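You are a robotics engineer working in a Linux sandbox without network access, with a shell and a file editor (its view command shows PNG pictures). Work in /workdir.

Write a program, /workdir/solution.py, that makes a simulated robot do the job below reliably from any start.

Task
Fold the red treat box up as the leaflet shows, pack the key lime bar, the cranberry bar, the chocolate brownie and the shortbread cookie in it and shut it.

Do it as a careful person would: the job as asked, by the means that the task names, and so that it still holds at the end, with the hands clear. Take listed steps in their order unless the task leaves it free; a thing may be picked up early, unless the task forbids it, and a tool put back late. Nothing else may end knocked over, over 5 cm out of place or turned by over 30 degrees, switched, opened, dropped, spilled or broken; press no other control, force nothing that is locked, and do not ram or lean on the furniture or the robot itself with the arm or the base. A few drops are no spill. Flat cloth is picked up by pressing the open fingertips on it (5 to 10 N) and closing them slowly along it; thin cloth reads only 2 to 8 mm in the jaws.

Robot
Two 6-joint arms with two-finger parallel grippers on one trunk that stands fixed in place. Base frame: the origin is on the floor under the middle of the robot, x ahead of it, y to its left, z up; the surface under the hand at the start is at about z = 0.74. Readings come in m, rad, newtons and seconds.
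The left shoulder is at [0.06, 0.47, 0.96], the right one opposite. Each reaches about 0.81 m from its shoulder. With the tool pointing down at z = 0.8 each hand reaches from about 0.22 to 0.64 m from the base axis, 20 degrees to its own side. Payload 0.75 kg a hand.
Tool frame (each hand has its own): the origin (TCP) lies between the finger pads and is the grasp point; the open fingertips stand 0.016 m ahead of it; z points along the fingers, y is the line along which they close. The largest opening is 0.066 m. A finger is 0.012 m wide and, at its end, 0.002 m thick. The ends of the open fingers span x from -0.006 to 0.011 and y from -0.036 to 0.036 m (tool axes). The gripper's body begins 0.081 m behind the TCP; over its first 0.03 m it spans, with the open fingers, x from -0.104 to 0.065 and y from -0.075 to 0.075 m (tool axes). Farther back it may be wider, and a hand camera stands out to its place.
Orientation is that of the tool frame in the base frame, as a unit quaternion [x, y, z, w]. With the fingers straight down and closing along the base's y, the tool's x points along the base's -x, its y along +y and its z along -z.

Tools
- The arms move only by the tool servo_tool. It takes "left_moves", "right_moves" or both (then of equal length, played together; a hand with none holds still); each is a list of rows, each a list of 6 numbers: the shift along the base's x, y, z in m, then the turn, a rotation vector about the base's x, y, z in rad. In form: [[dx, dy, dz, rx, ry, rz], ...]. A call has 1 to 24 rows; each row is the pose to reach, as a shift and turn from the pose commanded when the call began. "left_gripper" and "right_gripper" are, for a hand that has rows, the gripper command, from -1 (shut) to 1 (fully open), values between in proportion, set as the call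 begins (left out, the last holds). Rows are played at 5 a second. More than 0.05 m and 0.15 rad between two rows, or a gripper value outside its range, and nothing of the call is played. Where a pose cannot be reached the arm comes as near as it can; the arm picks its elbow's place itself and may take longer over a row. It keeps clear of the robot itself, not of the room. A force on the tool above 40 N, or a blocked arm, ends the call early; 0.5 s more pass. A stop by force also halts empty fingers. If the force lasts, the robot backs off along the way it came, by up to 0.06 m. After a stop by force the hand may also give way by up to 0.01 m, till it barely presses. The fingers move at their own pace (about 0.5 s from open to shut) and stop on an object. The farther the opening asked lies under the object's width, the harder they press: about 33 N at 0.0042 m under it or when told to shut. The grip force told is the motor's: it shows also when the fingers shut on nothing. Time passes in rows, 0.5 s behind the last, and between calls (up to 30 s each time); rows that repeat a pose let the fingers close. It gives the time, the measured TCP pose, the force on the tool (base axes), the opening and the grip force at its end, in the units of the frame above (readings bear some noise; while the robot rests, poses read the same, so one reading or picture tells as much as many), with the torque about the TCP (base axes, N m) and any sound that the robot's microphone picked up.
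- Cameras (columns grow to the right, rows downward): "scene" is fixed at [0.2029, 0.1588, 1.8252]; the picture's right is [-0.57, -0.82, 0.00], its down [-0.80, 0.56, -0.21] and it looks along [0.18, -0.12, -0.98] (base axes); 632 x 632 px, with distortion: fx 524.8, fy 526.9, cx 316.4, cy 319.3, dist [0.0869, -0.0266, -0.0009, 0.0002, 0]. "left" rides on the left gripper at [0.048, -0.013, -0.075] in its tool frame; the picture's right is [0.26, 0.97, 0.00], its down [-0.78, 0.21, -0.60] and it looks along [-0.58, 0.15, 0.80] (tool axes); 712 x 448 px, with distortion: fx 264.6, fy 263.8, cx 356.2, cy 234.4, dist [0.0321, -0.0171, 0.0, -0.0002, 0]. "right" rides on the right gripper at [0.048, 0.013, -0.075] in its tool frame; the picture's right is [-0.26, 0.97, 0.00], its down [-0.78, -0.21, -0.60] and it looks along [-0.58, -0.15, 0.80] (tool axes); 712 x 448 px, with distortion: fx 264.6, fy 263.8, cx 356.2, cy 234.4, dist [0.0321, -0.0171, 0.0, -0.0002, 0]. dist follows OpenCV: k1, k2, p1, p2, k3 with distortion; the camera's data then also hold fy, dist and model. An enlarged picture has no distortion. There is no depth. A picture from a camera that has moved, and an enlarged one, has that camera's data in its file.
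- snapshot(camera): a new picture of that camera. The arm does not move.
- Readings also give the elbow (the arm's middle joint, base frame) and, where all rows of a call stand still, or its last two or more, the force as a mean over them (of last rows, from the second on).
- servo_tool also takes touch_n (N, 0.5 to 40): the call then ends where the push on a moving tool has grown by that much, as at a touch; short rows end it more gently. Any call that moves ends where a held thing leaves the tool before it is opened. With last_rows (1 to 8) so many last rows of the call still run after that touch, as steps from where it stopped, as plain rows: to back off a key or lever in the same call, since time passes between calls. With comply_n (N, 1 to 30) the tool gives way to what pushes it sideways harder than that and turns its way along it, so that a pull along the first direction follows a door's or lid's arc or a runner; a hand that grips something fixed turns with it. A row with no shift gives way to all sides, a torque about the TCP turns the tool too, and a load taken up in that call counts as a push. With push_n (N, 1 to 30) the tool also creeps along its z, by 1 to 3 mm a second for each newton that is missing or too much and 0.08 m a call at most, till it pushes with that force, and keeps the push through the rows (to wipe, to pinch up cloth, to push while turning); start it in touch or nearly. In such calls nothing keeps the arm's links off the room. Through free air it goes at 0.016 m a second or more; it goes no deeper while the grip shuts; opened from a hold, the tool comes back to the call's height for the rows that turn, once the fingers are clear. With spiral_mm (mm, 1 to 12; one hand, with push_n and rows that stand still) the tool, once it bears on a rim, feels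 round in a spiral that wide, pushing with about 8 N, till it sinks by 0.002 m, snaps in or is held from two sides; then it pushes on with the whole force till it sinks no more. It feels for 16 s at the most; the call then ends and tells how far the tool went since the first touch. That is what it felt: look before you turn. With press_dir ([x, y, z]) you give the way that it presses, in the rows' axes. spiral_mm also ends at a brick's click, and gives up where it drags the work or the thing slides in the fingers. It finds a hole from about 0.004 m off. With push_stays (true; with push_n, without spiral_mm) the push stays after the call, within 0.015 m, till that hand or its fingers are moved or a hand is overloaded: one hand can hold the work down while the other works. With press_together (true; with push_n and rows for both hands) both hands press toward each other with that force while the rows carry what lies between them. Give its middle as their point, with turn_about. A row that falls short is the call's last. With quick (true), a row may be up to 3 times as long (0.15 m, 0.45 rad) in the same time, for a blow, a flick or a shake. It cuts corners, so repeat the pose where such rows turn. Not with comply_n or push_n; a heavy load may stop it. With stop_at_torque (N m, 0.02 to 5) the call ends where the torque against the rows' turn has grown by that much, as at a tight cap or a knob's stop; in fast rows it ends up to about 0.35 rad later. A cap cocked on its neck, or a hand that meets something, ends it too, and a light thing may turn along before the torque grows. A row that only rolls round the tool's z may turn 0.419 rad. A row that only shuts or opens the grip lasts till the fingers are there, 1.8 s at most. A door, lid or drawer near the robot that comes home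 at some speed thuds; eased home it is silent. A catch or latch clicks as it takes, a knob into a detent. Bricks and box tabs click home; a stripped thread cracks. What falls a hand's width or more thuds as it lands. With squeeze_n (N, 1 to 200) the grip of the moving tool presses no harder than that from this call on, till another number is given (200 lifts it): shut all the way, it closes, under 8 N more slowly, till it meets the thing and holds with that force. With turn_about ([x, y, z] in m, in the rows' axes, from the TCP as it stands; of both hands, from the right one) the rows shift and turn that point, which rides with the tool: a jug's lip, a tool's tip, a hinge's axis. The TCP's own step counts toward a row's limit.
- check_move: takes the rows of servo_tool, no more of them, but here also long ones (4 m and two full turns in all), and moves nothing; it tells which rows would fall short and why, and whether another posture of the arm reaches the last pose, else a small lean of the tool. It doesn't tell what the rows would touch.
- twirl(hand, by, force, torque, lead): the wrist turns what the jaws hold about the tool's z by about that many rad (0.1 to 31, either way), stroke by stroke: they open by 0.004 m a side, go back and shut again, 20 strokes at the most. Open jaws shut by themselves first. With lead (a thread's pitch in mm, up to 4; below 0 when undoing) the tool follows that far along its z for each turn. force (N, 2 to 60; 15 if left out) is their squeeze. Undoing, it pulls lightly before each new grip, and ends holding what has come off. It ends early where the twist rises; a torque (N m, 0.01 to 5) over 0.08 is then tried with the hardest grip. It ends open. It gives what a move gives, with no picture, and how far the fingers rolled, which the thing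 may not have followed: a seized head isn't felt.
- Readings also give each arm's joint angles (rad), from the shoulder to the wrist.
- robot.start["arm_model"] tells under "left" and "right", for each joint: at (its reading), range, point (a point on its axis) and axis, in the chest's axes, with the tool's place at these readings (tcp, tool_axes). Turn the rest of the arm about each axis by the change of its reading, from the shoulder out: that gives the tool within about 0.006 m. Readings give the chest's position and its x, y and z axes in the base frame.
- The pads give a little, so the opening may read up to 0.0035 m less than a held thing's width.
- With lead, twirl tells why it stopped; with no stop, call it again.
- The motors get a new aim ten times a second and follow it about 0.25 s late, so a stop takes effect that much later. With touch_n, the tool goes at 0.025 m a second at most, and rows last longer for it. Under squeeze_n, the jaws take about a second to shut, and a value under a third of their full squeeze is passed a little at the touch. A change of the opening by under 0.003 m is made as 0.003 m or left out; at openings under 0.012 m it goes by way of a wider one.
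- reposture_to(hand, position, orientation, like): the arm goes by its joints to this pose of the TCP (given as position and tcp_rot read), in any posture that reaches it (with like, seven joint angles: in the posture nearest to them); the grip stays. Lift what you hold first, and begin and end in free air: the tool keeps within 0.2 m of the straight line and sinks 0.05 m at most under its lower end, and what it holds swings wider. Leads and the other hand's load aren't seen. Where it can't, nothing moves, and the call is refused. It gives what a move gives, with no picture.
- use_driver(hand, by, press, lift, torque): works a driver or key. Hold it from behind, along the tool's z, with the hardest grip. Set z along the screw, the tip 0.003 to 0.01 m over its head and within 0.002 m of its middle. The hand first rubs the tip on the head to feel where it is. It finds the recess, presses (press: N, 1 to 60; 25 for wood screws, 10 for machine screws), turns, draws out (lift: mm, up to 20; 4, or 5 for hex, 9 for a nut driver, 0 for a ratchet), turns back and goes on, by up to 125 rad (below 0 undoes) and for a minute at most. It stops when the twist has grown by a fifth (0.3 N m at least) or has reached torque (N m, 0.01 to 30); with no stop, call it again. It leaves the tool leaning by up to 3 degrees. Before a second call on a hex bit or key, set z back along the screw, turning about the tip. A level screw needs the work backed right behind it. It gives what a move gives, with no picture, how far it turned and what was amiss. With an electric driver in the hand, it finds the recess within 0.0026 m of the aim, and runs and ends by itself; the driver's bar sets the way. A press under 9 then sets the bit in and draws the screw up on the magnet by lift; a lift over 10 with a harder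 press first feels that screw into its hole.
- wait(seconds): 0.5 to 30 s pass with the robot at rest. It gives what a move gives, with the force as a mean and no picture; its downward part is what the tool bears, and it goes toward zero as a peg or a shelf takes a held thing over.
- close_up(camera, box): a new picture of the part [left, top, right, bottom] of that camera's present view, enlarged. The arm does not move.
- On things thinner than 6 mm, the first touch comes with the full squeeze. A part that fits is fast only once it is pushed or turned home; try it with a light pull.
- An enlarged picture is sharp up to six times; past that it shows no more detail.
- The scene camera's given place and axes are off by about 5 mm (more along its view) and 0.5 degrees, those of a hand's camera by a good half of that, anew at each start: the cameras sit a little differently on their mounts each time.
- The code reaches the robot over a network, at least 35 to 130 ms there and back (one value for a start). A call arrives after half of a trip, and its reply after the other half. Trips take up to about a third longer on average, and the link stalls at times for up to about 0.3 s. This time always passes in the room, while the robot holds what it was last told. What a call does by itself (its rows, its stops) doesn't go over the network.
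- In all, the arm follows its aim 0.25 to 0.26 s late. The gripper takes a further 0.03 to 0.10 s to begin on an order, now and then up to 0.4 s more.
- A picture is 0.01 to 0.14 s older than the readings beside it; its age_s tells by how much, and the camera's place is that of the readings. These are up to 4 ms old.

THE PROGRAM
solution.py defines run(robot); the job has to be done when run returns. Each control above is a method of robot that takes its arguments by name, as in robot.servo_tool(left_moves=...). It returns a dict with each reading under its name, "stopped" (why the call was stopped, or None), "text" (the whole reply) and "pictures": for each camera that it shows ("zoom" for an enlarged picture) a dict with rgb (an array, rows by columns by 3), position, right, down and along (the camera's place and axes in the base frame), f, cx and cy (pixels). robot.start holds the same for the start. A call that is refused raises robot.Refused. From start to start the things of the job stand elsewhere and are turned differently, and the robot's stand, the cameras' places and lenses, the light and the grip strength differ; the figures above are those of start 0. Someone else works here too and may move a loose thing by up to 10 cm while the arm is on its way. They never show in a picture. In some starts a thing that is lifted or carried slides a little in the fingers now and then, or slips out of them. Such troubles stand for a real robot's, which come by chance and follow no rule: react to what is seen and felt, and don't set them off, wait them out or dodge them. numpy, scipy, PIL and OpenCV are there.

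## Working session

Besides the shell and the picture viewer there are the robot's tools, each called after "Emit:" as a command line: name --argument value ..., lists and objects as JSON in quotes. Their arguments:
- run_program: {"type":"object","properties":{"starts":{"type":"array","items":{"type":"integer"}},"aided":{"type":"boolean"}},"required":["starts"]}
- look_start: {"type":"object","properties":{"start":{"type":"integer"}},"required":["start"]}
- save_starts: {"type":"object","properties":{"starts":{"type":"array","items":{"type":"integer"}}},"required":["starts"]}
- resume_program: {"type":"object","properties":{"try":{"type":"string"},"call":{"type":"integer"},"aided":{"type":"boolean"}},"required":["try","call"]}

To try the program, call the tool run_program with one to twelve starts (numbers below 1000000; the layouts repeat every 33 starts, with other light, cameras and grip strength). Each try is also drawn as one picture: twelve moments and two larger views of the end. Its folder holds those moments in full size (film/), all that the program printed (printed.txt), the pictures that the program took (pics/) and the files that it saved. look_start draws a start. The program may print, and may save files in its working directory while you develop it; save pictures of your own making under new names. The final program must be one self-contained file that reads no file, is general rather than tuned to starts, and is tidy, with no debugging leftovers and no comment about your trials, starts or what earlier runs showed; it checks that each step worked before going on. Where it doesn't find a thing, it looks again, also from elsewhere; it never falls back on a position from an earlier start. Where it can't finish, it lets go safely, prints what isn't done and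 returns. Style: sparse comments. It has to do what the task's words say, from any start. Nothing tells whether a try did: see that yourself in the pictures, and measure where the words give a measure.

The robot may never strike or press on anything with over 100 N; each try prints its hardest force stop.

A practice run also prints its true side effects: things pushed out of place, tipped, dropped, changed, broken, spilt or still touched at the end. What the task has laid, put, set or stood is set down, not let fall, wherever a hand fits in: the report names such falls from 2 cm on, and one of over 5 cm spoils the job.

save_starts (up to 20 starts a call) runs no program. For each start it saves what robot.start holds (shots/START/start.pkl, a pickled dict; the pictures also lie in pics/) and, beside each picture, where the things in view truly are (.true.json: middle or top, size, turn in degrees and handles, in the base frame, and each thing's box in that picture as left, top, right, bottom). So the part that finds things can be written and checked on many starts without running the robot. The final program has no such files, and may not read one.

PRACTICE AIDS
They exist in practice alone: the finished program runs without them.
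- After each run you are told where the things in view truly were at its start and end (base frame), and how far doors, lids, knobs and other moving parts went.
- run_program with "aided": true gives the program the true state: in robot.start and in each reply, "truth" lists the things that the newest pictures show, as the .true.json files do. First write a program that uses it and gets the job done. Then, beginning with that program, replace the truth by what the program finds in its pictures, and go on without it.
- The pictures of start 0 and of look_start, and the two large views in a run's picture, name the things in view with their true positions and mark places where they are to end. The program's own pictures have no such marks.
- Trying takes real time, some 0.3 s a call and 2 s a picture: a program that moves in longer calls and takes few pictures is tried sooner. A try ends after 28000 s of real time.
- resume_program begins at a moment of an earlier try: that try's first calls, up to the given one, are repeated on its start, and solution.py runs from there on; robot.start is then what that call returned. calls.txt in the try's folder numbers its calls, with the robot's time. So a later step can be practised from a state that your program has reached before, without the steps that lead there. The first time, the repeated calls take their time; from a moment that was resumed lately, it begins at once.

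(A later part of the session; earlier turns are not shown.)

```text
truly, at the end (base frame, m): red treat box middle [0.42, 0.103, 0.741], turned -179.0 degrees; key lime bar middle [0.453, 0.129, 0.752], turned -92.0 degrees; red treat box inside top [0.42, 0.102, 0.743], turned -179.0 degrees; cranberry bar middle [0.378, 0.128, 0.752], turned -91.0 degrees; chocolate brownie middle [0.451, 0.065, 0.752], turned -179.0 degrees; shortbread cookie middle [0.384, 0.058, 0.752], turned 56.0 degrees; red treat box wall top middle [0.419, 0.182, 0.789], turned to 94.3 degrees (shut 90.0, open 0.0); red treat box front wall middle [0.418, 0.185, 0.766], turned to 89.4 degrees (shut 90.0, open 0.0); red treat box lid flap middle [0.419, 0.174, 0.772], turned to 87.7 degrees (shut 90.0, open 0.0); red treat box right front ear middle [0.361, 0.181, 0.766], turned to 89.6 degrees (shut 90.0, open 0.0); red treat box inner wall middle [0.419, 0.178, 0.765], turned to 84.9 degrees (shut 90.0, open 0.0); red treat box left front ear middle [0.475, 0.183, 0.765], turned to 89.6 degrees (shut 90.0, open 0.0); red treat box lid middle [0.42, 0.096, 0.791], turned to 91.7 degrees (shut 90.0, open 0.0); red treat box right lid wing middle [0.337, 0.098, 0.772], turned to 87.8 degrees (shut 90.0, open 0.0); red treat box right side middle [0.334, 0.102, 0.766], turned to 89.7 degrees (shut 90.0, open 0.0); red treat box left lid wing middle [0.501, 0.101, 0.772], turned to 93.5 degrees (shut 90.0, open 0.0)
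truly, parts that move: red treat box right front ear turns from 90 (shut) to 0 (open) degrees: -0 at the start, -58 to 152.9 on the way, 89.6 at the end; red treat box inner wall turns from 90 (shut) to 0 (open) degrees: 0 at the start, 0 to 110.6 on the way, 84.9 at the end; red treat box right lid wing turns from 90 (shut) to 0 (open) degrees: 0 at the start, 0 to 157.9 on the way, 87.8 at the end; red treat box wall top turns from 90 (shut) to 0 (open) degrees: -0 at the start, -0.7 to 98.9 on the way, 94.3 at the end; red treat box front wall turns from 90 (shut) to 0 (open) degrees: -0 at the start, -0.3 to 90.9 on the way, 89.4 at the end; red treat box lid turns from 90 (shut) to 0 (open) degrees: -0 at the start, -1.2 to 91.7 on the way, 91.7 at the end; red treat box right back ear turns from 90 (shut) to 0 (open) degrees: 0 at the start, -57.9 to 154.9 on the way, 89.6 at the end; red treat box back wall turns from 90 (shut) to 0 (open) degrees: -0 at the start, -0.7 to 90.5 on the way, 87.3 at the end
DONE shut c575 t1053

start 43: the program ran to its end; ended at 1003 s after 550 calls; force stops 0; side effects: none; picture: runs/061_start43/film.png
truly, at the start (base frame, m): red treat box middle [0.399, 0.096, 0.741], turned -174.0 degrees; key lime bar middle [0.644, 0.307, 0.749], turned -168.0 degrees; red treat box inside top [0.4, 0.094, 0.743], turned -174.0 degrees; cranberry bar middle [0.482, 0.35, 0.749], turned 171.0 degrees; chocolate brownie middle [0.627, 0.401, 0.749], turned 119.0 degrees; shortbread cookie middle [0.599, -0.368, 0.749], turned 83.0 degrees; red treat box inner wall middle [0.382, 0.255, 0.741], turned to 0.0 degrees (shut 90.0, open 0.0); red treat box wall top middle [0.385, 0.228, 0.741], turned to -0.0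 degrees (shut 90.0, open 0.0); red treat box front wall middle [0.388, 0.201, 0.741], turned to -0.0 degrees (shut 90.0, open 0.0); red treat box left front ear middle [0.498, 0.214, 0.741], turned to -0.0 degrees (shut 90.0, open 0.0); red treat box right back ear middle [0.301, -0.021, 0.741], turned to 0.0 degrees (shut 90.0, open 0.0); red treat box right front ear middle [0.278, 0.191, 0.741], turned to -0.0 degrees (shut 90.0, open 0.0); red treat box right side middle [0.289, 0.084, 0.741], turned to 0.0 degrees (shut 90.0, open 0.0); red treat box right lid wing middle [0.322, -0.123, 0.741], turned to 0.0 degrees (shut 90.0, open 0.0); red treat box back wall middle [0.411, -0.01, 0.741], turned to -0.0 degrees (shut 90.0, open 0.0); red treat box left side middle [0.509, 0.107, 0.741], turned to 0.0 degrees (shut 90.0, open 0.0)
truly, at the end (base frame, m): red treat box middle [0.425, 0.102, 0.741], turned -178.0 degrees; key lime bar middle [0.459, 0.128, 0.752], turned 92.0 degrees; red treat box inside top [0.425, 0.1, 0.743], turned -178.0 degrees; cranberry bar middle [0.381, 0.127, 0.752], turned 89.0 degrees; shortbread cookie middle [0.39, 0.055, 0.752], turned 140.0 degrees; red treat box wall top middle [0.421, 0.181, 0.789], turned to 94.1 degrees (shut 90.0, open 0.0); red treat box front wall middle [0.421, 0.184, 0.766], turned to 89.4 degrees (shut 90.0, open 0.0); red treat box lid flap middle [0.422, 0.172, 0.769], turned to 86.8 degrees (shut 90.0, open 0.0); red treat box inner wall middle [0.422, 0.177, 0.765], turned to 85.1 degrees (shut 90.0, open 0.0); red treat box right front ear middle [0.364, 0.178, 0.766], turned to 89.6 degrees (shut 90.0, open 0.0); red treat box left front ear middle [0.478, 0.183, 0.765], turned to 89.6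 degrees (shut 90.0, open 0.0); red treat box lid middle [0.425, 0.095, 0.789], turned to 92.8 degrees (shut 90.0, open 0.0); red treat box right lid wing middle [0.342, 0.094, 0.771], turned to 87.8 degrees (shut 90.0, open 0.0); red treat box right side middle [0.338, 0.098, 0.766], turned to 89.7 degrees (shut 90.0, open 0.0); red treat box left lid wing middle [0.505, 0.102, 0.771], turned to 95.4 degrees (shut 90.0, open 0.0); red treat box left side middle [0.511, 0.106, 0.766], turned to 91.3 degrees (shut 90.0, open 0.0)
truly, parts that move: red treat box inner wall turns from 90 (shut) to 0 (open) degrees: 0 at the start, 0 to 109 on the way, 85.1 at the end; red treat box wall top turns from 90 (shut) to 0 (open) degrees: -0 at the start, -4 to 98.3 on the way, 94.1 at the end; red treat box front wall turns from 90 (shut) to 0 (open) degrees: -0 at the start, -2.2 to 90.6 on the way, 89.4 at the end; red treat box left front ear turns from 90 (shut) to 0 (open) degrees: -0 at the start, -72.2 to 145.8 on the way, 89.6 at the end; red treat box right back ear turns from 90 (shut) to 0 (open) degrees: 0 at the start, -52.8 to 157.5 on the way, 89.6 at the end; red treat box right front ear turns from 90 (shut) to 0 (open) degrees: -0 at the start, -52.8 to 147 on the way, 89.6 at the end; red treat box right side turns from 90 (shut) to 0 (open) degrees: 0 at the start, 0 to 153 on the way, 89.7 at the end; red treat box right lid wing turns from 90 (shut) to 0 (open) degrees: 0 at the start, 0 to 163.6 on the way, 87.8 at the end
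DONE shut c550 t1003

start 44: the program ran to its end; ended at 945 s after 508 calls; force stops 0; side effects: none; picture: runs/061_start44/film.png
truly, at the start (base frame, m): red treat box middle [0.379, 0.093, 0.741], turned -179.0 degrees; key lime bar middle [0.712, 0.385, 0.749], turned -25.0 degrees; red treat box inside top [0.379, 0.092, 0.743], turned -179.0 degrees; cranberry bar middle [0.489, 0.364, 0.749], turned 27.0 degrees; chocolate brownie middle [0.611, 0.322, 0.749], turned -14.0 degrees; shortbread cookie middle [0.481, -0.405, 0.749], turned 127.0 degrees; red treat box inner wall middle [0.375, 0.253, 0.741], turned to 0.0 degrees (shut 90.0, open 0.0); red treat box wall top middle [0.376, 0.226, 0.741], turned to -0.0 degrees (shut 90.0, open 0.0); red treat box front wall middle [0.376, 0.199, 0.741], turned to -0.0 degrees (shut 90.0, open 0.0); red treat box left front ear middle [0.487, 0.203, 0.741], turned to -0.0 degrees (shut 90.0, open 0.0); red treat box right back ear middle [0.27, -0.014, 0.741], turned to 0.0 degrees (shut 90.0, open 0.0); red treat box back wall middle [0.381, -0.012, 0.741], turned to -0.0 degrees (shut 90.0, open 0.0); red treat box right side middle [0.268, 0.091, 0.741], turned to -0.0 degrees (shut 90.0, open 0.0); red treat box right front ear middle [0.266, 0.198, 0.741], turned to -0.0 degrees (shut 90.0, open 0.0); red treat box right lid wing middle [0.283, -0.118, 0.741], turned to 0.0 degrees (shut 90.0, open 0.0); flashlight battery middle [0.545, 0.662, 0.889], turned -90.0 degrees
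truly, at the end (base frame, m): red treat box middle [0.413, 0.099, 0.741], turned -178.0 degrees; key lime bar middle [0.447, 0.124, 0.752], turned -88.0 degrees; red treat box inside top [0.413, 0.097, 0.743], turned -178.0 degrees; chocolate brownie middle [0.444, 0.055, 0.752], turned 3.0 degrees; shortbread cookie middle [0.378, 0.053, 0.752], turned -110.0 degrees; red treat box wall top middle [0.409, 0.177, 0.789], turned to 94.7 degrees (shut 90.0, open 0.0); red treat box front wall middle [0.409, 0.18, 0.766], turned to 89.4 degrees (shut 90.0, open 0.0); red treat box lid flap middle [0.41, 0.169, 0.772], turned to 87.7 degrees (shut 90.0, open 0.0); red treat box inner wall middle [0.409, 0.173, 0.765], turned to 84.5 degrees (shut 90.0, open 0.0); red treat box right front ear middle [0.352, 0.175, 0.766], turned to 89.6 degrees (shut 90.0, open 0.0); red treat box left front ear middle [0.466, 0.179, 0.765], turned to 89.6 degrees (shut 90.0, open 0.0); red treat box lid middle [0.413, 0.092, 0.791], turned to 91.7 degrees (shut 90.0, open 0.0); red treat box right lid wing middle [0.33, 0.091, 0.772], turned to 87.8 degrees (shut 90.0, open 0.0); red treat box right side middle [0.326, 0.095, 0.766], turned to 89.8 degrees (shut 90.0, open 0.0); red treat box left lid wing middle [0.494, 0.098, 0.772], turned to 93.5 degrees (shut 90.0, open 0.0); red treat box left side middle [0.499, 0.102, 0.766], turned to 91.3 degrees (shut 90.0, open 0.0)
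truly, parts that move: red treat box inner wall turns from 90 (shut) to 0 (open) degrees: 0 at the start, 0 to 110.6 on the way, 84.5 at the end; red treat box wall top turns from 90 (shut) to 0 (open) degrees: -0 at the start, -3.6 to 98.7 on the way, 94.7 at the end; red treat box front wall turns from 90 (shut) to 0 (open) degrees: -0 at the start, -1.5 to 90.7 on the way, 89.4 at the end; red treat box left front ear turns from 90 (shut) to 0 (open) degrees: -0 at the start, -70.6 to 147.5 on the way, 89.6 at the end; red treat box right back ear turns from 90 (shut) to 0 (open) degrees: 0 at the start, -47.8 to 156.4 on the way, 89.6 at the end; red treat box back wall turns from 90 (shut) to 0 (open) degrees: -0 at the start, -1.1 to 90.5 on the way, 87.3 at the end; red treat box right side turns from 90 (shut) to 0 (open) degrees: -0 at the start, -0 to 151.6 on the way, 89.8 at the end; red treat box right front ear turns from 90 (shut) to 0 (open) degrees: -0 at the start, -47.8 to 150.8 on the way, 89.6 at the end
DONE shut c508 t945

start 47: the program ran to its end; ended at 1007 s after 546 calls; force stops 0; side effects: none; picture: runs/061_start47/film.png
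truly, at the start (base frame, m): red treat box middle [0.421, 0.036, 0.741], turned 144.0 degrees; key lime bar middle [0.351, 0.366, 0.749], turned -80.0 degrees; red treat box inside top [0.42, 0.035, 0.743], turned 144.0 degrees; cranberry bar middle [0.495, 0.357, 0.749], turned 48.0 degrees; chocolate brownie middle [0.58, 0.312, 0.749], turned 80.0 degrees; shortbread cookie middle [0.495, -0.264, 0.749], turned 81.0 degrees; red treat box back wall middle [0.36, -0.05, 0.741], turned to -0.0 degrees (shut 90.0, open 0.0); flashlight battery middle [0.546, 0.53, 0.889], turned -90.0 degrees; red treat box lid middle [0.301, -0.132, 0.741], turned to -0.0 degrees (shut 90.0, open 0.0); red treat box right back ear middle [0.27, 0.015, 0.741], turned to 0.0 degrees (shut 90.0, open 0.0); red treat box left back ear middle [0.45, -0.114, 0.741], turned to 0.0 degrees (shut 90.0, open 0.0); red treat box right lid wing middle [0.218, -0.076, 0.741], turned to 0.0 degrees (shut 90.0, open 0.0); red treat box left lid wing middle [0.381, -0.193, 0.741], turned to 0.0 degrees (shut 90.0, open 0.0); red treat box lid flap middle [0.246, -0.21, 0.741], turned to 0.0 degrees (shut 90.0, open 0.0); red treat box right side middle [0.331, 0.1, 0.741], turned to 0.0 degrees (shut 90.0, open 0.0); red treat box left side middle [0.511, -0.028, 0.741], turned to 0.0 degrees (shut 90.0, open 0.0)
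truly, at the end (base frame, m): red treat box middle [0.42, 0.094, 0.741], turned -178.0 degrees; key lime bar middle [0.455, 0.12, 0.752], turned -89.0 degrees; red treat box inside top [0.42, 0.092, 0.743], turned -178.0 degrees; cranberry bar middle [0.378, 0.118, 0.752], turned 90.0 degrees; chocolate brownie middle [0.454, 0.054, 0.752], turned 2.0 degrees; shortbread cookie middle [0.386, 0.049, 0.752], turned 82.0 degrees; red treat box wall top middle [0.418, 0.172, 0.789], turned to 94.2 degrees (shut 90.0, open 0.0); red treat box front wall middle [0.418, 0.176, 0.766], turned to 89.4 degrees (shut 90.0, open 0.0); flashlight battery middle [0.546, 0.53, 0.889], turned -90.0 degrees; red treat box lid flap middle [0.419, 0.164, 0.77], turned to 87.0 degrees (shut 90.0, open 0.0); red treat box inner wall middle [0.418, 0.169, 0.765], turned to 84.9 degrees (shut 90.0, open 0.0); red treat box right front ear middle [0.361, 0.171, 0.766], turned to 89.6 degrees (shut 90.0, open 0.0); red treat box left front ear middle [0.475, 0.174, 0.765], turned to 89.6 degrees (shut 90.0, open 0.0); red treat box lid middle [0.421, 0.087, 0.789], turned to 92.6 degrees (shut 90.0, open 0.0); red treat box right lid wing middle [0.338, 0.088, 0.771], turned to 87.8 degrees (shut 90.0, open 0.0); red treat box right side middle [0.334, 0.092, 0.766], turned to 89.7 degrees (shut 90.0, open 0.0)
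truly, parts that move: red treat box back wall turns from 90 (shut) to 0 (open) degrees: -0 at the start, -0.8 to 90.5 on the way, 87.4 at the end; red treat box lid turns from 90 (shut) to 0 (open) degrees: -0 at the start, -1.3 to 92.6 on the way, 92.6 at the end; red treat box right back ear turns from 90 (shut) to 0 (open) degrees: 0 at the start, -51.8 to 155.5 on the way, 89.6 at the end; red treat box left back ear turns from 90 (shut) to 0 (open) degrees: 0 at the start, -74.4 to 153.9 on the way, 89.6 at the end; red treat box right lid wing turns from 90 (shut) to 0 (open) degrees: 0 at the start, 0 to 158.4 on the way, 87.8 at the end; red treat box left lid wing turns from 90 (shut) to 0 (open) degrees: 0 at the start, 0 to 158.6 on the way, 93.6 at the end; red treat box lid flap turns from 90 (shut) to 0 (open) degrees: 0 at the start, 0 to 117.3 on the way, 87 at the end; red treat box right side turns from 90 (shut) to 0 (open) degrees: 0 at the start, 0 to 152.6 on the way, 89.7 at the end
pack the chocolate brownie: the chocolate brownie has been moved
pack the chocolate brownie: the chocolate brownie has been moved
DONE shut c546 t1007

start 50: the program ran to its end; ended at 950 s after 528 calls; force stops 0; side effects: none; picture: runs/061_start50/film.png
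truly, at the start (base frame, m): red treat box middle [0.447, 0.083, 0.741], turned 171.0 degrees; key lime bar middle [0.347, 0.37, 0.749], turned -166.0 degrees; red treat box inside top [0.447, 0.082, 0.743], turned 171.0 degrees; cranberry bar middle [0.489, 0.405, 0.749], turned -63.0 degrees; chocolate brownie middle [0.658, 0.318, 0.749], turned 81.0 degrees; shortbread cookie middle [0.392, -0.338, 0.749], turned -111.0 degrees; red treat box inner wall middle [0.472, 0.241, 0.741], turned to 0.0 degrees (shut 90.0, open 0.0); red treat box right back ear middle [0.322, -0.004, 0.741], turned to 0.0 degrees (shut 90.0, open 0.0); red treat box right lid wing middle [0.315, -0.108, 0.741], turned to 0.0 degrees (shut 90.0, open 0.0); red treat box wall top middle [0.467, 0.215, 0.741], turned to -0.0 degrees (shut 90.0, open 0.0); red treat box back wall middle [0.431, -0.021, 0.741], turned to -0.0 degrees (shut 90.0, open 0.0); red treat box right front ear middle [0.354, 0.206, 0.741], turned to -0.0 degrees (shut 90.0, open 0.0); red treat box lid middle [0.415, -0.121, 0.741], turned to 0.0 degrees (shut 90.0, open 0.0); red treat box front wall middle [0.463, 0.188, 0.741], turned to -0.0 degrees (shut 90.0, open 0.0); red treat box right side middle [0.338, 0.1, 0.741], turned to 0.0 degrees (shut 90.0, open 0.0); red treat box lid flap middle [0.4, -0.215, 0.741], turned to 0.0 degrees (shut 90.0, open 0.0)
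truly, at the end (base frame, m): red treat box middle [0.421, 0.097, 0.741], turned -179.0 degrees; key lime bar middle [0.456, 0.127, 0.752], turned -89.0 degrees; red treat box inside top [0.421, 0.095, 0.743], turned -179.0 degrees; chocolate brownie middle [0.452, 0.055, 0.752], turned 1.0 degrees; shortbread cookie middle [0.387, 0.052, 0.752], turned -108.0 degrees; red treat box wall top middle [0.42, 0.176, 0.789], turned to 92.3 degrees (shut 90.0, open 0.0); red treat box front wall middle [0.42, 0.179, 0.766], turned to 89.4 degrees (shut 90.0, open 0.0); red treat box lid flap middle [0.42, 0.167, 0.772], turned to 87.7 degrees (shut 90.0, open 0.0); red treat box right front ear middle [0.362, 0.175, 0.766], turned to 89.6 degrees (shut 90.0, open 0.0); red treat box inner wall middle [0.42, 0.172, 0.766], turned to 86.8 degrees (shut 90.0, open 0.0); red treat box left front ear middle [0.477, 0.176, 0.765], turned to 89.6 degrees (shut 90.0, open 0.0); red treat box lid middle [0.421, 0.09, 0.791], turned to 91.8 degrees (shut 90.0, open 0.0); red treat box right lid wing middle [0.338, 0.092, 0.772], turned to 87.7 degrees (shut 90.0, open 0.0); red treat box right side middle [0.334, 0.096, 0.766], turned to 89.5 degrees (shut 90.0, open 0.0); red treat box left lid wing middle [0.501, 0.094, 0.772], turned to 95.1 degrees (shut 90.0, open 0.0); red treat box left side middle [0.507, 0.098, 0.766], turned to 91.2 degrees (shut 90.0, open 0.0)
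truly, parts that move: red treat box inner wall turns from 90 (shut) to 0 (open) degrees: 0 at the start, 0 to 115.2 on the way, 86.8 at the end; red treat box right back ear turns from 90 (shut) to 0 (open) degrees: 0 at the start, -41.6 to 157.5 on the way, 89.8 at the end; red treat box right lid wing turns from 90 (shut) to 0 (open) degrees: 0 at the start, 0 to 160.5 on the way, 87.7 at the end; red treat box wall top turns from 90 (shut) to 0 (open) degrees: -0 at the start, -3.1 to 98.8 on the way, 92.3 at the end; red treat box back wall turns from 90 (shut) to 0 (open) degrees: -0 at the start, -0.3 to 90.5 on the way, 87.3 at the end; red treat box right front ear turns from 90 (shut) to 0 (open) degrees: -0 at the start, -41.7 to 151.7 on the way, 89.6 at the end; red treat box lid turns from 90 (shut) to 0 (open) degrees: 0 at the start, -1.2 to 91.8 on the way, 91.8 at the end; red treat box front wall turns from 90 (shut) to 0 (open) degrees: -0 at the start, -1.2 to 90.7 on the way, 89.4 at the end
pack the shortbread cookie: the shortbread cookie is no longer there
DONE shut c528 t950
```

```bash
cd /workdir && ls && ls -d */ | head -50 && cat tools/log.sh && tools/log.sh 061_start40 'PACK' 200 | head -150
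```

```text
__pycache__
exp
lib
mk
old
pics
runs
shots
solution.py
start0
tools
view
__pycache__/
exp/
lib/
old/
pics/
runs/
shots/
start0/
tools/
view/
#!/bin/bash
# log.sh RUN [from-regex] : compact dev log
grep -v '^\[ck' /workdir/runs/$1/dev.txt | sed -n "/${2:-.}/,\$p" | grep -v 'see ... 0\.[0]\|^  File\|^    [a-z~]*[ ^~]*$' | cut -c1-${3:-150}
c459 t910 PACK THE KEY LIME BAR
    plan left key [0.517 0.422] -> [0.462 0.131] ((180, 0, 0), -38)
    c461 see key 0.67 [0.521 0.421]  err[-2. -2.] 0
    c461 see cho 0.44 [0.538 0.512]  err[-3. -2.] -1
   !! pack the key lime bar: the key lime bar is no longer there
   c467 t918 box(-10,-17,0.6) mm0.125 [96,93] ns=91 fs=90 nfe=90 ffe=90 front=89 top=94 inner=85 flap=71 nw=87 err(-2,-1,0.0)
    c469 see key 0.82 [0.438 0.446]  err[-5. -1.] -1
    plan left key [0.438 0.446] -> [0.463 0.13 ] ((180, 0, 0), -38)
    c472 see key 0.67 [0.441 0.444]  err[-2. -3.] -1
    c472 see cho 0.40 [0.535 0.509]  err[-6. -5.] -10
    c472 see cra 0.55 [0.354 0.382]  err[-3. -0.] -1
    c474 see key 0.64 [0.441 0.443]  err[-2. -4.] 2
    c476 grip w39.4 g4.3
   c484 t946 box(-10,-17,0.6) mm0.160 [96,94] ns=91 fs=90 nfe=90 ffe=90 front=89 top=94 inner=85 flap=71 nw=87 err(-2,-1,0.0)
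c484 t946 PACK THE CRANBERRY BAR
    plan left cra [0.352 0.383] -> [0.387 0.13 ] ((180, 0, 0), 31)
    c486 see cra 0.64 [0.355 0.379]  err[-2. -3.] -1
    c488 see cra 0.63 [0.354 0.378]  err[-3. -4.] -1
    c490 grip w39.2 g4.7
   c497 t970 box(-7,-18,1.0) mm0.085 [95,93] ns=90 fs=90 nfe=90 ffe=90 front=89 top=94 inner=85 flap=71 nw=87 err(-1,-1,-0.3)
c497 t970 PACK THE CHOCOLATE BROWNIE
    plan left cho [0.538 0.512] -> [0.457 0.063] None
    plan left cho [0.538 0.512] -> [0.54 0.47] ((0, 30, 8), -60)
    c499 see cho 0.47 [0.539 0.505]  err[-2. -9.] 2
    c501 see cho 0.64 [0.539 0.502]  err[ -2. -12.] 2
    c503 grip w41.5 g3.3
   c511 t993 box(-9,-18,1.1) mm0.082 [94,95] ns=90 fs=90 nfe=90 ffe=90 front=89 top=94 inner=85 flap=71 nw=87 err(0,-1,-0.4)
    plan left cho [0.54 0.47] -> [0.459 0.063] ((270, 0, 0), 1)
    c513 see cho 0.57 [0.549 0.475]  err[-1. -3.] 6
    c515 see cho 0.56 [0.55  0.474]  err[ 0. -4.] 9
    c517 grip w45.1 g2.4
   c518 t1006  stopped in row 5 (left hand): the held thing left the tool; the commanded pose is now the measured one
    c519 grip w0.6 g0.1
   !! pack the chocolate brownie: stopped in row 5 (left hand): the held thing left the tool; the commanded pose is now the measured one
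   c525 t1013 box(-9,-18,1.0) mm0.083 [93,96] ns=90 fs=90 nfe=90 ffe=90 front=89 top=94 inner=85 flap=71 nw=87 err(1,-1,-0.3)
    c528 see cho 0.55 [0.541 0.479]  err[-8. -2.] 2
    plan left cho [0.541 0.479] -> [0.459 0.062] ((270, 0, 0), -14)
    c534 see cho 0.55 [0.548 0.479]  err[-1. -2.] 5
    c536 see cho 0.52 [0.548 0.477]  err[-1. -4.] 8
    c538 grip w41.3 g3.6
   c546 t1045 box(-9,-18,1.0) mm0.104 [93,95] ns=90 fs=90 nfe=90 ffe=90 front=89 top=94 inner=85 flap=71 nw=87 err(0,-1,-0.4)
c546 t1045 PACK THE SHORTBREAD COOKIE
    plan right sho [ 0.44 -0.34] -> [0.392 0.06 ] ((150, 22, 0), -78)
    c548 see sho 0.37 [ 0.443 -0.342]  err[ 1. -2.] 0
   !! pack the shortbread cookie: the shortbread cookie is no longer there
   c554 t1054 box(-10,-17,0.9) mm0.105 [92,97] ns=90 fs=90 nfe=90 ffe=90 front=89 top=94 inner=85 flap=71 nw=87 err(1,-2,-0.3)
    c561 see sho 0.59 [ 0.44  -0.343]  err[-2. -3.] 0
    plan right sho [ 0.44  -0.343] -> [0.393 0.06 ] ((180, 22, 0), -89)
    c564 see sho 0.33 [ 0.443 -0.341]  err[ 1. -1.] 0
   !! pack the shortbread cookie: the shortbread cookie is no longer there
   c570 t1073 box(-9,-18,1.0) mm0.105 [93,96] ns=90 fs=90 nfe=90 ffe=90 front=89 top=94 inner=85 flap=71 nw=87 err(0,-1,-0.4)
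    c577 see sho 0.59 [ 0.441 -0.343]  err[-1. -3.] 0
    plan right sho [ 0.441 -0.343] -> [0.391 0.061] ((180, 22, 0), -89)
    c580 see sho 0.35 [ 0.443 -0.341]  err[ 1. -1.] 0
   !! pack the shortbread cookie: the shortbread cookie is no longer there
   c586 t1092 box(-9,-18,1.1) mm0.103 [94,95] ns=90 fs=90 nfe=90 ffe=90 front=89 top=94 inner=85 flap=71 nw=87 err(0,-1,-0.5)
    c593 see sho 0.59 [ 0.44  -0.343]  err[-2. -3.] 0
    plan right sho [ 0.44  -0.343] -> [0.392 0.06 ] ((180, 22, 0), -89)
    c596 see sho 0.36 [ 0.443 -0.341]  err[ 1. -1.] 0
   !! pack the shortbread cookie: the shortbread cookie is no longer there
   c602 t1110 box(-8,-19,1.3) mm0.103 [94,95] ns=90 fs=90 nfe=90 ffe=90 front=89 top=94 inner=85 flap=71 nw=87 err(-0,-0,-0.7)
    c609 see sho 0.60 [ 0.44  -0.343]  err[-2. -3.] 0
    plan right sho [ 0.44  -0.343] -> [0.391 0.061] ((180, 22, 0), -89)
    c612 see sho 0.35 [ 0.443 -0.341]  err[ 1. -1.] 0
   !! pack the shortbread cookie: the shortbread cookie is no longer there
   c618 t1129 box(-9,-18,1.0) mm0.106 [94,95] ns=90 fs=90 nfe=90 ffe=90 front=89 top=94 inner=85 flap=71 nw=87 err(0,-1,-0.4)
    c625 see sho 0.59 [ 0.44  -0.344]  err[-2. -4.] 0
    plan right sho [ 0.44  -0.344] -> [0.391 0.06 ] ((180, 22, 0), -89)
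    c628 see sho 0.31 [ 0.443 -0.341]  err[ 1. -1.] 0
   !! pack the shortbread cookie: the shortbread cookie is no longer there
   c634 t1148 box(-9,-18,1.0) mm0.105 [93,95] ns=90 fs=90 nfe=90 ffe=90 front=89 top=94 inner=85 flap=71 nw=87 err(1,-1,-0.4)
    c641 see sho 0.61 [ 0.44  -0.343]  err[-2. -3.] 0
    plan right sho [ 0.44  -0.343] -> [0.392 0.06 ] ((180, 22, 0), -89)
    c644 see sho 0.35 [ 0.443 -0.341]  err[ 1. -1.] 0
   !! pack the shortbread cookie: the shortbread cookie is no longer there
   c650 t1167 box(-9,-18,1.1) mm0.103 [94,95] ns=90 fs=90 nfe=90 ffe=90 front=89 top=94 inner=85 flap=71 nw=87 err(0,-1,-0.4)
    c657 see sho 0.58 [ 0.44  -0.343]  err[-2. -3.] 0
    plan right sho [ 0.44  -0.343] -> [0.392 0.061] ((180, 22, 0), -89)
    c660 see sho 0.34 [ 0.443 -0.341]  err[ 1. -1.] 0
   !! pack the shortbread cookie: the shortbread cookie is no longer there
   c666 t1186 box(-9,-18,1.1) mm0.104 [93,96] ns=90 fs=90 nfe=90 ffe=90 front=89 top=94 inner=85 flap=71 nw=87 err(1,-1,-0.4)
   !! STOPPED pack could not pack the shortbread cookie
```

```bash
cd /workdir && wc -l lib/*.py && cat lib/e_pack.py
```

```text
   329 lib/a_core.py
   328 lib/b_see.py
   103 lib/b_treat.py
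   228 lib/c_bench.py
   342 lib/d_fold.py
   131 lib/dev.py
   257 lib/e_pack.py
   176 lib/f_job.py
    24 lib/k0.py
  1918 total


# ---------------------------------------------------------------- handling the treats

BITE, SQUEEZE = 0.0045, 4
# The room that the hands need around the box while they fold it (mm).
ROOM = [(s * x, y) for x, y in ((60, -230), (170, -140), (170, 290), (60, 370)) for s in (1, -1)]
LOOKOUTS = [(0.26, 0.4, 0.98), (0.42, 0.31, 0.95), (0.3, 0.2, 1.0), (0.44, 0.22, 0.98)]


def heading(v):
    return np.arctan2(v[1], v[0])


def depth_in(hull, point):
    return cv2.pointPolygonTest(hull, (float(point[0]), float(point[1])), True)


class Packing(Bench):
    """Finding, moving and packing the treats."""

    def nearer_hand(self, p):
        return "left" if p[1] > -0.03 else "right"

    def search(self, names):
        """Finds these treats, from one lookout after another."""
        best, views = dict.fromkeys(names, (0.12, None)), []
        first = self.nearer_hand(self.treats[names[0]].p) if names[0] in self.treats else "left"
        for pair in (LOOKOUTS[:2], LOOKOUTS[2:]):
            for hand in (first, OTHER[first]):
                for spot in pair:
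                    if min(score for score, _ in best.values()) < 0.4:
                        p = np.array(spot) * [1, INWARD[hand], 1]
                        self.approach(hand, Pose(p, leaning(self.body[hand], p, 0)), 0.066, 0)
                        views.append(self.view(hand))
                        for name in names:
                            treat, score = find_treat(views[-1], name, self.box)
                            best[name] = max(best[name], (score, treat), key=lambda pair: pair[0])
                self.rest(hand)
        for name, (score, treat) in best.items():
            if treat is None:
                treat, score = find_treat(self.view("scene"), name, self.box)
                if score < 0.12:
                    raise Trouble(f"the {name} was not found")
            self.treats[name] = treat
        for view in views:
            self.chart(view)

    def grasp(self, treat, turn, lean, cant):
        """The pose that takes the treat across, turned and slanted along it and across it (degrees)."""
        along, across = rot(UP * (treat.yaw + np.radians(turn))).T[:2]
        R = frame(along * np.tan(np.radians(lean)) + across * np.tan(np.radians(cant)) - UP, across)
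        height = BITE + 0.02 * abs(sin(cant)) - 0.002 * abs(sin(lean))
        return touching(treat.p + UP * height + R[:, 2] * [0.005, 0.005, 0], R)

    def path(self, treat, goal):
        """The places that a treat is carried through: low, but clear of the other treats and of the box."""
        points = np.linspace(treat.p, goal, 4 + int(np.linalg.norm(goal - treat.p) / 0.025))
        cloud = np.vstack([self.box.cloud(), *[[*corner, TABLE + TALL + 0.006] for other in self.treats.values()
                                               if other is not treat for corner in other.outline()]])
        gaps = np.linalg.norm(points[:, None, :2] - cloud[:, :2], axis=2)
        points[:, 2] = np.maximum((cloud[:, 2] + 0.014 - np.maximum(gaps - 0.055, 0) * 1.5).max(1), TABLE + 0.026)
        return np.vstack([points, goal])

    def route(self, treat, grasp, path, turn):
        """The hand's poses along the path, turning the treat by this much on the way."""
        turns = [rot(UP * turn * part) for part in np.append(np.linspace(0, 1, len(path) - 1), 1)]
        return [Pose(p + R @ (grasp.p - treat.p), R @ grasp.R) for p, R in zip(path, turns)]

    def plan(self, hand, treat, goal, way, leans, cants=(0,)):
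        """The best way to take the treat and bring it to the goal with its length along way: the grasp's angles and
        the turn. None if there is none."""
        arm, path, options = self.body[hand], self.path(treat, goal), []
        cloud = self.box.cloud()
        walls = np.vstack([cloud[cloud[:, 2] > TABLE + 0.01, :2], arm.shoulder[:2]])
        others = [other.outline().astype(np.float32) for other in self.treats.values() if other is not treat]
        margin = unit((treat.p - arm.shoulder) * [1, 1, 0]) * 0.01
        step = 30 if treat.round else 90 if treat.length == treat.width else 180
        for angles in product(range(0, 360, step), leans, cants):
            pose = self.grasp(treat, *angles)
            q = arm.solve(pose)
            fingers = [pose.p + pose.R @ [x, side * y, z] for x in (-0.008, 0.007) for side in (1, -1)
                       for y, z in ((0.033, 0), (0.041, -0.016))]
            gap = min([-depth_in(outline, finger) for outline in others for finger in fingers], default=1)
            if (q is None or gap < 0.003 or q[1] > arm.range[1, 1] - 0.08 or self.intrusion(hand, q)
                    or (pose.p + HAND @ pose.R.T)[:, 2].min() < TABLE + 0.03
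                    or any(arm.solve(pose.shifted(by)) is None for by in (UP * 0.08, margin))):
                continue
            gap = min(gap, *[np.linalg.norm(walls - finger[:2], axis=1).min() for finger in fingers])
            short = (heading(way) - treat.yaw - np.radians(angles[0]) + np.pi) % (2 * np.pi) - np.pi
            for turn in (short, short - np.copysign(2 * np.pi, short)):
                poses = [pose.shifted(UP * 0.08), pose, *self.route(treat, pose, path, turn)]
                # What stands at the back of the table leans away.
                corners = np.vstack([pose.p + HAND @ pose.R.T for pose in poses])
                corners[:, 0] = np.maximum(corners[:, 0] - 0.5 * (corners[:, 2] - TABLE), 0.36)
                risk = max(0.02 - self.margins(corners).min(), 0) + max(0.012 - gap, 0) * 5
                effort = abs(angles[1]) / 10 + abs(angles[2]) / 4 + abs(turn) * 0.3
                options.append((effort + risk * 100, angles, turn, poses))
        for _, angles, turn, poses in sorted(options, key=lambda option: option[0]):
            try:
                rows = self.body.trace(hand, poses[1:], (arm.solve(poses[0]), np.zeros(3)))
            except Trouble:
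                continue
            awkward = any(self.intrusion(hand, q) or abs(q[4]) < 0.15 for q, _ in rows)
            if rows[-1][0][1] < arm.range[1, 1] - 0.13 and not awkward:
                return angles, turn
        return None

    def mind_neighbours(self, view, treat):
        """Makes sure that no other treat has come to lie next to this one."""
        for name in sorted(set(TREATS) - self.packed - {treat.name}):
            seen, score = find_treat(view, name, self.box, treat.p, 0.08)
            known = [other.p for other in self.treats.values()]
            if score > 0.3 and np.linalg.norm(np.array(known) - seen.p, axis=1).min() > 0.025:
                self.treats[name] = seen
                raise Trouble(f"the {name} has been moved")

    def move_treat(self, hand, name, goal, way, angles, turn):
        """Takes a treat as planned, once a close look shows it there, and sets it down at the goal."""
        arm, treat = self.body[hand], self.treats[name]
        grasp = self.grasp(treat, *angles)
        self.approach(hand, grasp, 0.066, 0.08)
        period = np.pi / 2 if treat.length == treat.width else np.pi
        for slack, height in ((0.03, 0.024), (0.008, 0)):
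            view = self.view(hand)
            seen, score = find_treat(view, name, self.box, treat.p, z=treat.p[2])
            if score < 0.15:
                del self.treats[name]
                raise Trouble(f"the {name} is no longer there")
            twist = 0 if treat.round else (seen.yaw - treat.yaw + period / 2) % period - period / 2
            moved = np.linalg.norm(seen.p - treat.p) > slack or abs(twist) > slack * 20
            seen.yaw, turn = treat.yaw + twist, turn - twist
            treat = self.treats[name] = seen
            if moved:
                raise Trouble(f"the {name} has been moved")
            if height:
                self.mind_neighbours(view, treat)
            grasp = self.grasp(treat, *angles)
            self.body.move(**{hand: [(grasp.shifted(UP * 0.024), 0.02), (grasp.shifted(UP * height), 0.006)]})
        poses = self.route(treat, grasp, self.path(treat, goal), turn)
        rows = self.body.trace(hand, [(poses[0], 0.012), *poses[1:-1], (poses[-1].shifted(UP * 0.012), 0.015),
                                      (poses[-1], 0.004)])
        self.body.grip(hand, 0, SQUEEZE, 12)
        del self.treats[name]
        try:
            if not treat.width - 0.012 < arm.opening < treat.width + 0.007:
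                raise Trouble(f"the {name} is not in the fingers")
            self.body.play({hand: rows}, holding=True)
        except Trouble:
            self.put_back(hand, [grasp, *poses[:-1]])
            raise
        self.treats[name] = Treat(name, goal, heading(way))
        self.body.open(hand, treat.width + 0.009)
        self.body.move(**{hand: [(poses[-1].shifted(UP * 0.024), 0.008),
                                 *[pose.shifted(UP * 0.02) for pose in poses[-2::-1] if pose.p[2] > TABLE + 0.045]]})

    def put_back(self, hand, poses):
        """After a mishap: takes what may still be in the fingers back along its way, and raises the hand."""
        arm = self.body[hand]
        self.body.grip(hand, 0, SQUEEZE, 8)
        if arm.opening > 0.025:
            reached = np.argmin([np.linalg.norm(pose.p - arm.actual().p) for pose in poses])
            self.body.move(**{hand: [*poses[reached:0:-1], (poses[0], 0.005)]})
        self.body.open(hand, 0.064)
        here = arm.actual()
        self.body.move(**{hand: [here.shifted(UP * np.clip(TABLE + 0.09 - here.p[2], 0.03, 0.08))]})

    def room(self):
        """The part of the table that the box and the hands will need."""
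        between = Box((self.box.p + PLACE.p) / 2, rot(rotvec(PLACE.R @ self.box.R.T) / 2) @ self.box.R, self.box.angles)
        points = np.vstack([[PLACE.at(*corner) for corner in ROOM], *self.box.slabs(), *between.slabs()])
        return cv2.convexHull(points[:, :2].astype(np.float32))

    def free_spot(self, hand, name, room):
        """A place on the table within the hand's easy reach, clear of the room and of the other treats."""
        spots = np.array([(x, y, TABLE) for x in MAP_X[::2] if 0.32 < x < 0.6 for y in MAP_Y[::2]])
        spots = spots[abs(np.linalg.norm((spots - self.body[hand].shoulder)[:, :2], axis=1) - 0.41) < 0.14]
        clear = np.min([self.margins(spots) - 0.04, self.edge - 0.1 - spots[:, 1],
                        [-depth_in(room, p) - 0.036 for p in spots],
                        *[np.linalg.norm(spots - other.p, axis=1) - 0.08
                          for other in self.treats.values() if other.name != name]], 0)
        return spots[np.argmax(np.minimum(clear, 0.012) - 0.03 * np.linalg.norm(spots - self.treats[name].p, axis=1))]

    def park(self, name, room):
        """Moves a treat to a free place from where it is easily taken."""
        if name not in self.treats:
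            self.search([name])
        treat = self.treats[name]
        hand = self.nearer_hand(treat.p)
        goal = self.free_spot(hand, name, room)
        way = goal - self.body[hand].shoulder
        plan = self.plan(hand, treat, goal, way, (0, 10, 20, 30, 40, 45), (0, 8, -8, 14, -14))
        if plan is None:
            self.draw_nearer(hand, self.treats.pop(name), goal)
        else:
            self.move_treat(hand, name, goal, way, *plan)

    def draw_nearer(self, hand, treat, goal):
        """Draws a treat that the fingers cannot take where it lies into the open, under a light fingertip."""
        arm, card = self.body[hand], self.box.cloud()[:, :2]

        def reach(p):
            return np.linalg.norm((p - arm.shoulder)[:2])

        def drawbacks(by):
            end, way = treat.p + by, np.linspace(treat.p + by / 4, treat.p + by, 6)[:, :2]
            gaps = np.array([np.linalg.norm(way - other.p[:2], axis=1).min() for other in self.treats.values()])
            faults = [reach(end) - 0.55, end[1] - self.edge + 0.1, 0.04 - self.margins(end),
                      0.04 - np.linalg.norm(way[:, None] - card, axis=2).min(), *(0.15 - 2 * gaps)]
            return np.linalg.norm(end - goal) + 5 * np.maximum(faults, 0).sum()

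        inward = min((np.array([cos(a), sin(a), 0]) * length
                      for a in range(0, 360, 15) for length in (0.05, 0.08, 0.11)), key=drawbacks)
        for aside, roll in product((0, 15, 30, 40), (0, 90 * INWARD[hand])):
            start, end = (touching(p + UP * TALL, leaning(arm, p, np.interp(reach(p), [0.56, 0.72], [8, 48]), aside, roll))
                          for p in (treat.p + unit(inward) * 0.008, treat.p + inward))
            q = arm.solve(start)
            if q is not None and not self.intrusion(hand, q):
                break
        else:
            raise Trouble(f"the {treat.name} cannot be reached")
        self.approach(hand, start, 0, 0.025)
        self.press(3, **{hand: start})
        self.body.move(**{hand: [(end.pressing(unit(inward) - UP * 3), 0.006)]})
        self.lift(hand)

    def stow(self, name):
        """Puts a treat in its place in the box; one that lies awkwardly is first brought nearer."""
        if name not in self.treats:
            self.search([name])
        treat = self.treats[name]
        hand = self.nearer_hand(treat.p)
        goal, way = self.box.at(*TREATS[name][3], CARD * 1000), self.box.way(0, INWARD[hand])
        plan = self.plan(hand, treat, goal, way, (0, 8, 15, 22))
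        if plan is None:
            corners = np.vstack(self.box.slabs())[:, :2].astype(np.float32)
            self.park(name, cv2.convexHull(np.vstack([corners + [[0, 0.03]], corners]).astype(np.float32)))
        else:
            self.move_treat(hand, name, goal, way, *plan)
            self.packed.add(name)

    def look_inside(self):
        """Sees from above whether the packed treats lie in the box, and forgets those that do not."""
        unseen = set(self.packed)
        for y, lean in ((-45, 12), (-20, 5), (-70, 28)):
            if unseen:
                self.approach("left", Pose(self.box.at(0, y, 130), self.tool(0, lean, (0, -1))), 0.066, 0)
                view = self.view("left")
            for name in sorted(unseen):
                treat, score = find_treat(view, name, self.box, self.box.p, 0.075, TABLE + CARD)
                if score > 0.1 and np.all(abs(self.box.local(treat.p)[:2]) < [70, 62]):
                    self.treats[name] = treat
                    unseen.remove(name)
        for name in unseen:
            self.packed.remove(name)
            del self.treats[name]
        self.rest("left")
```

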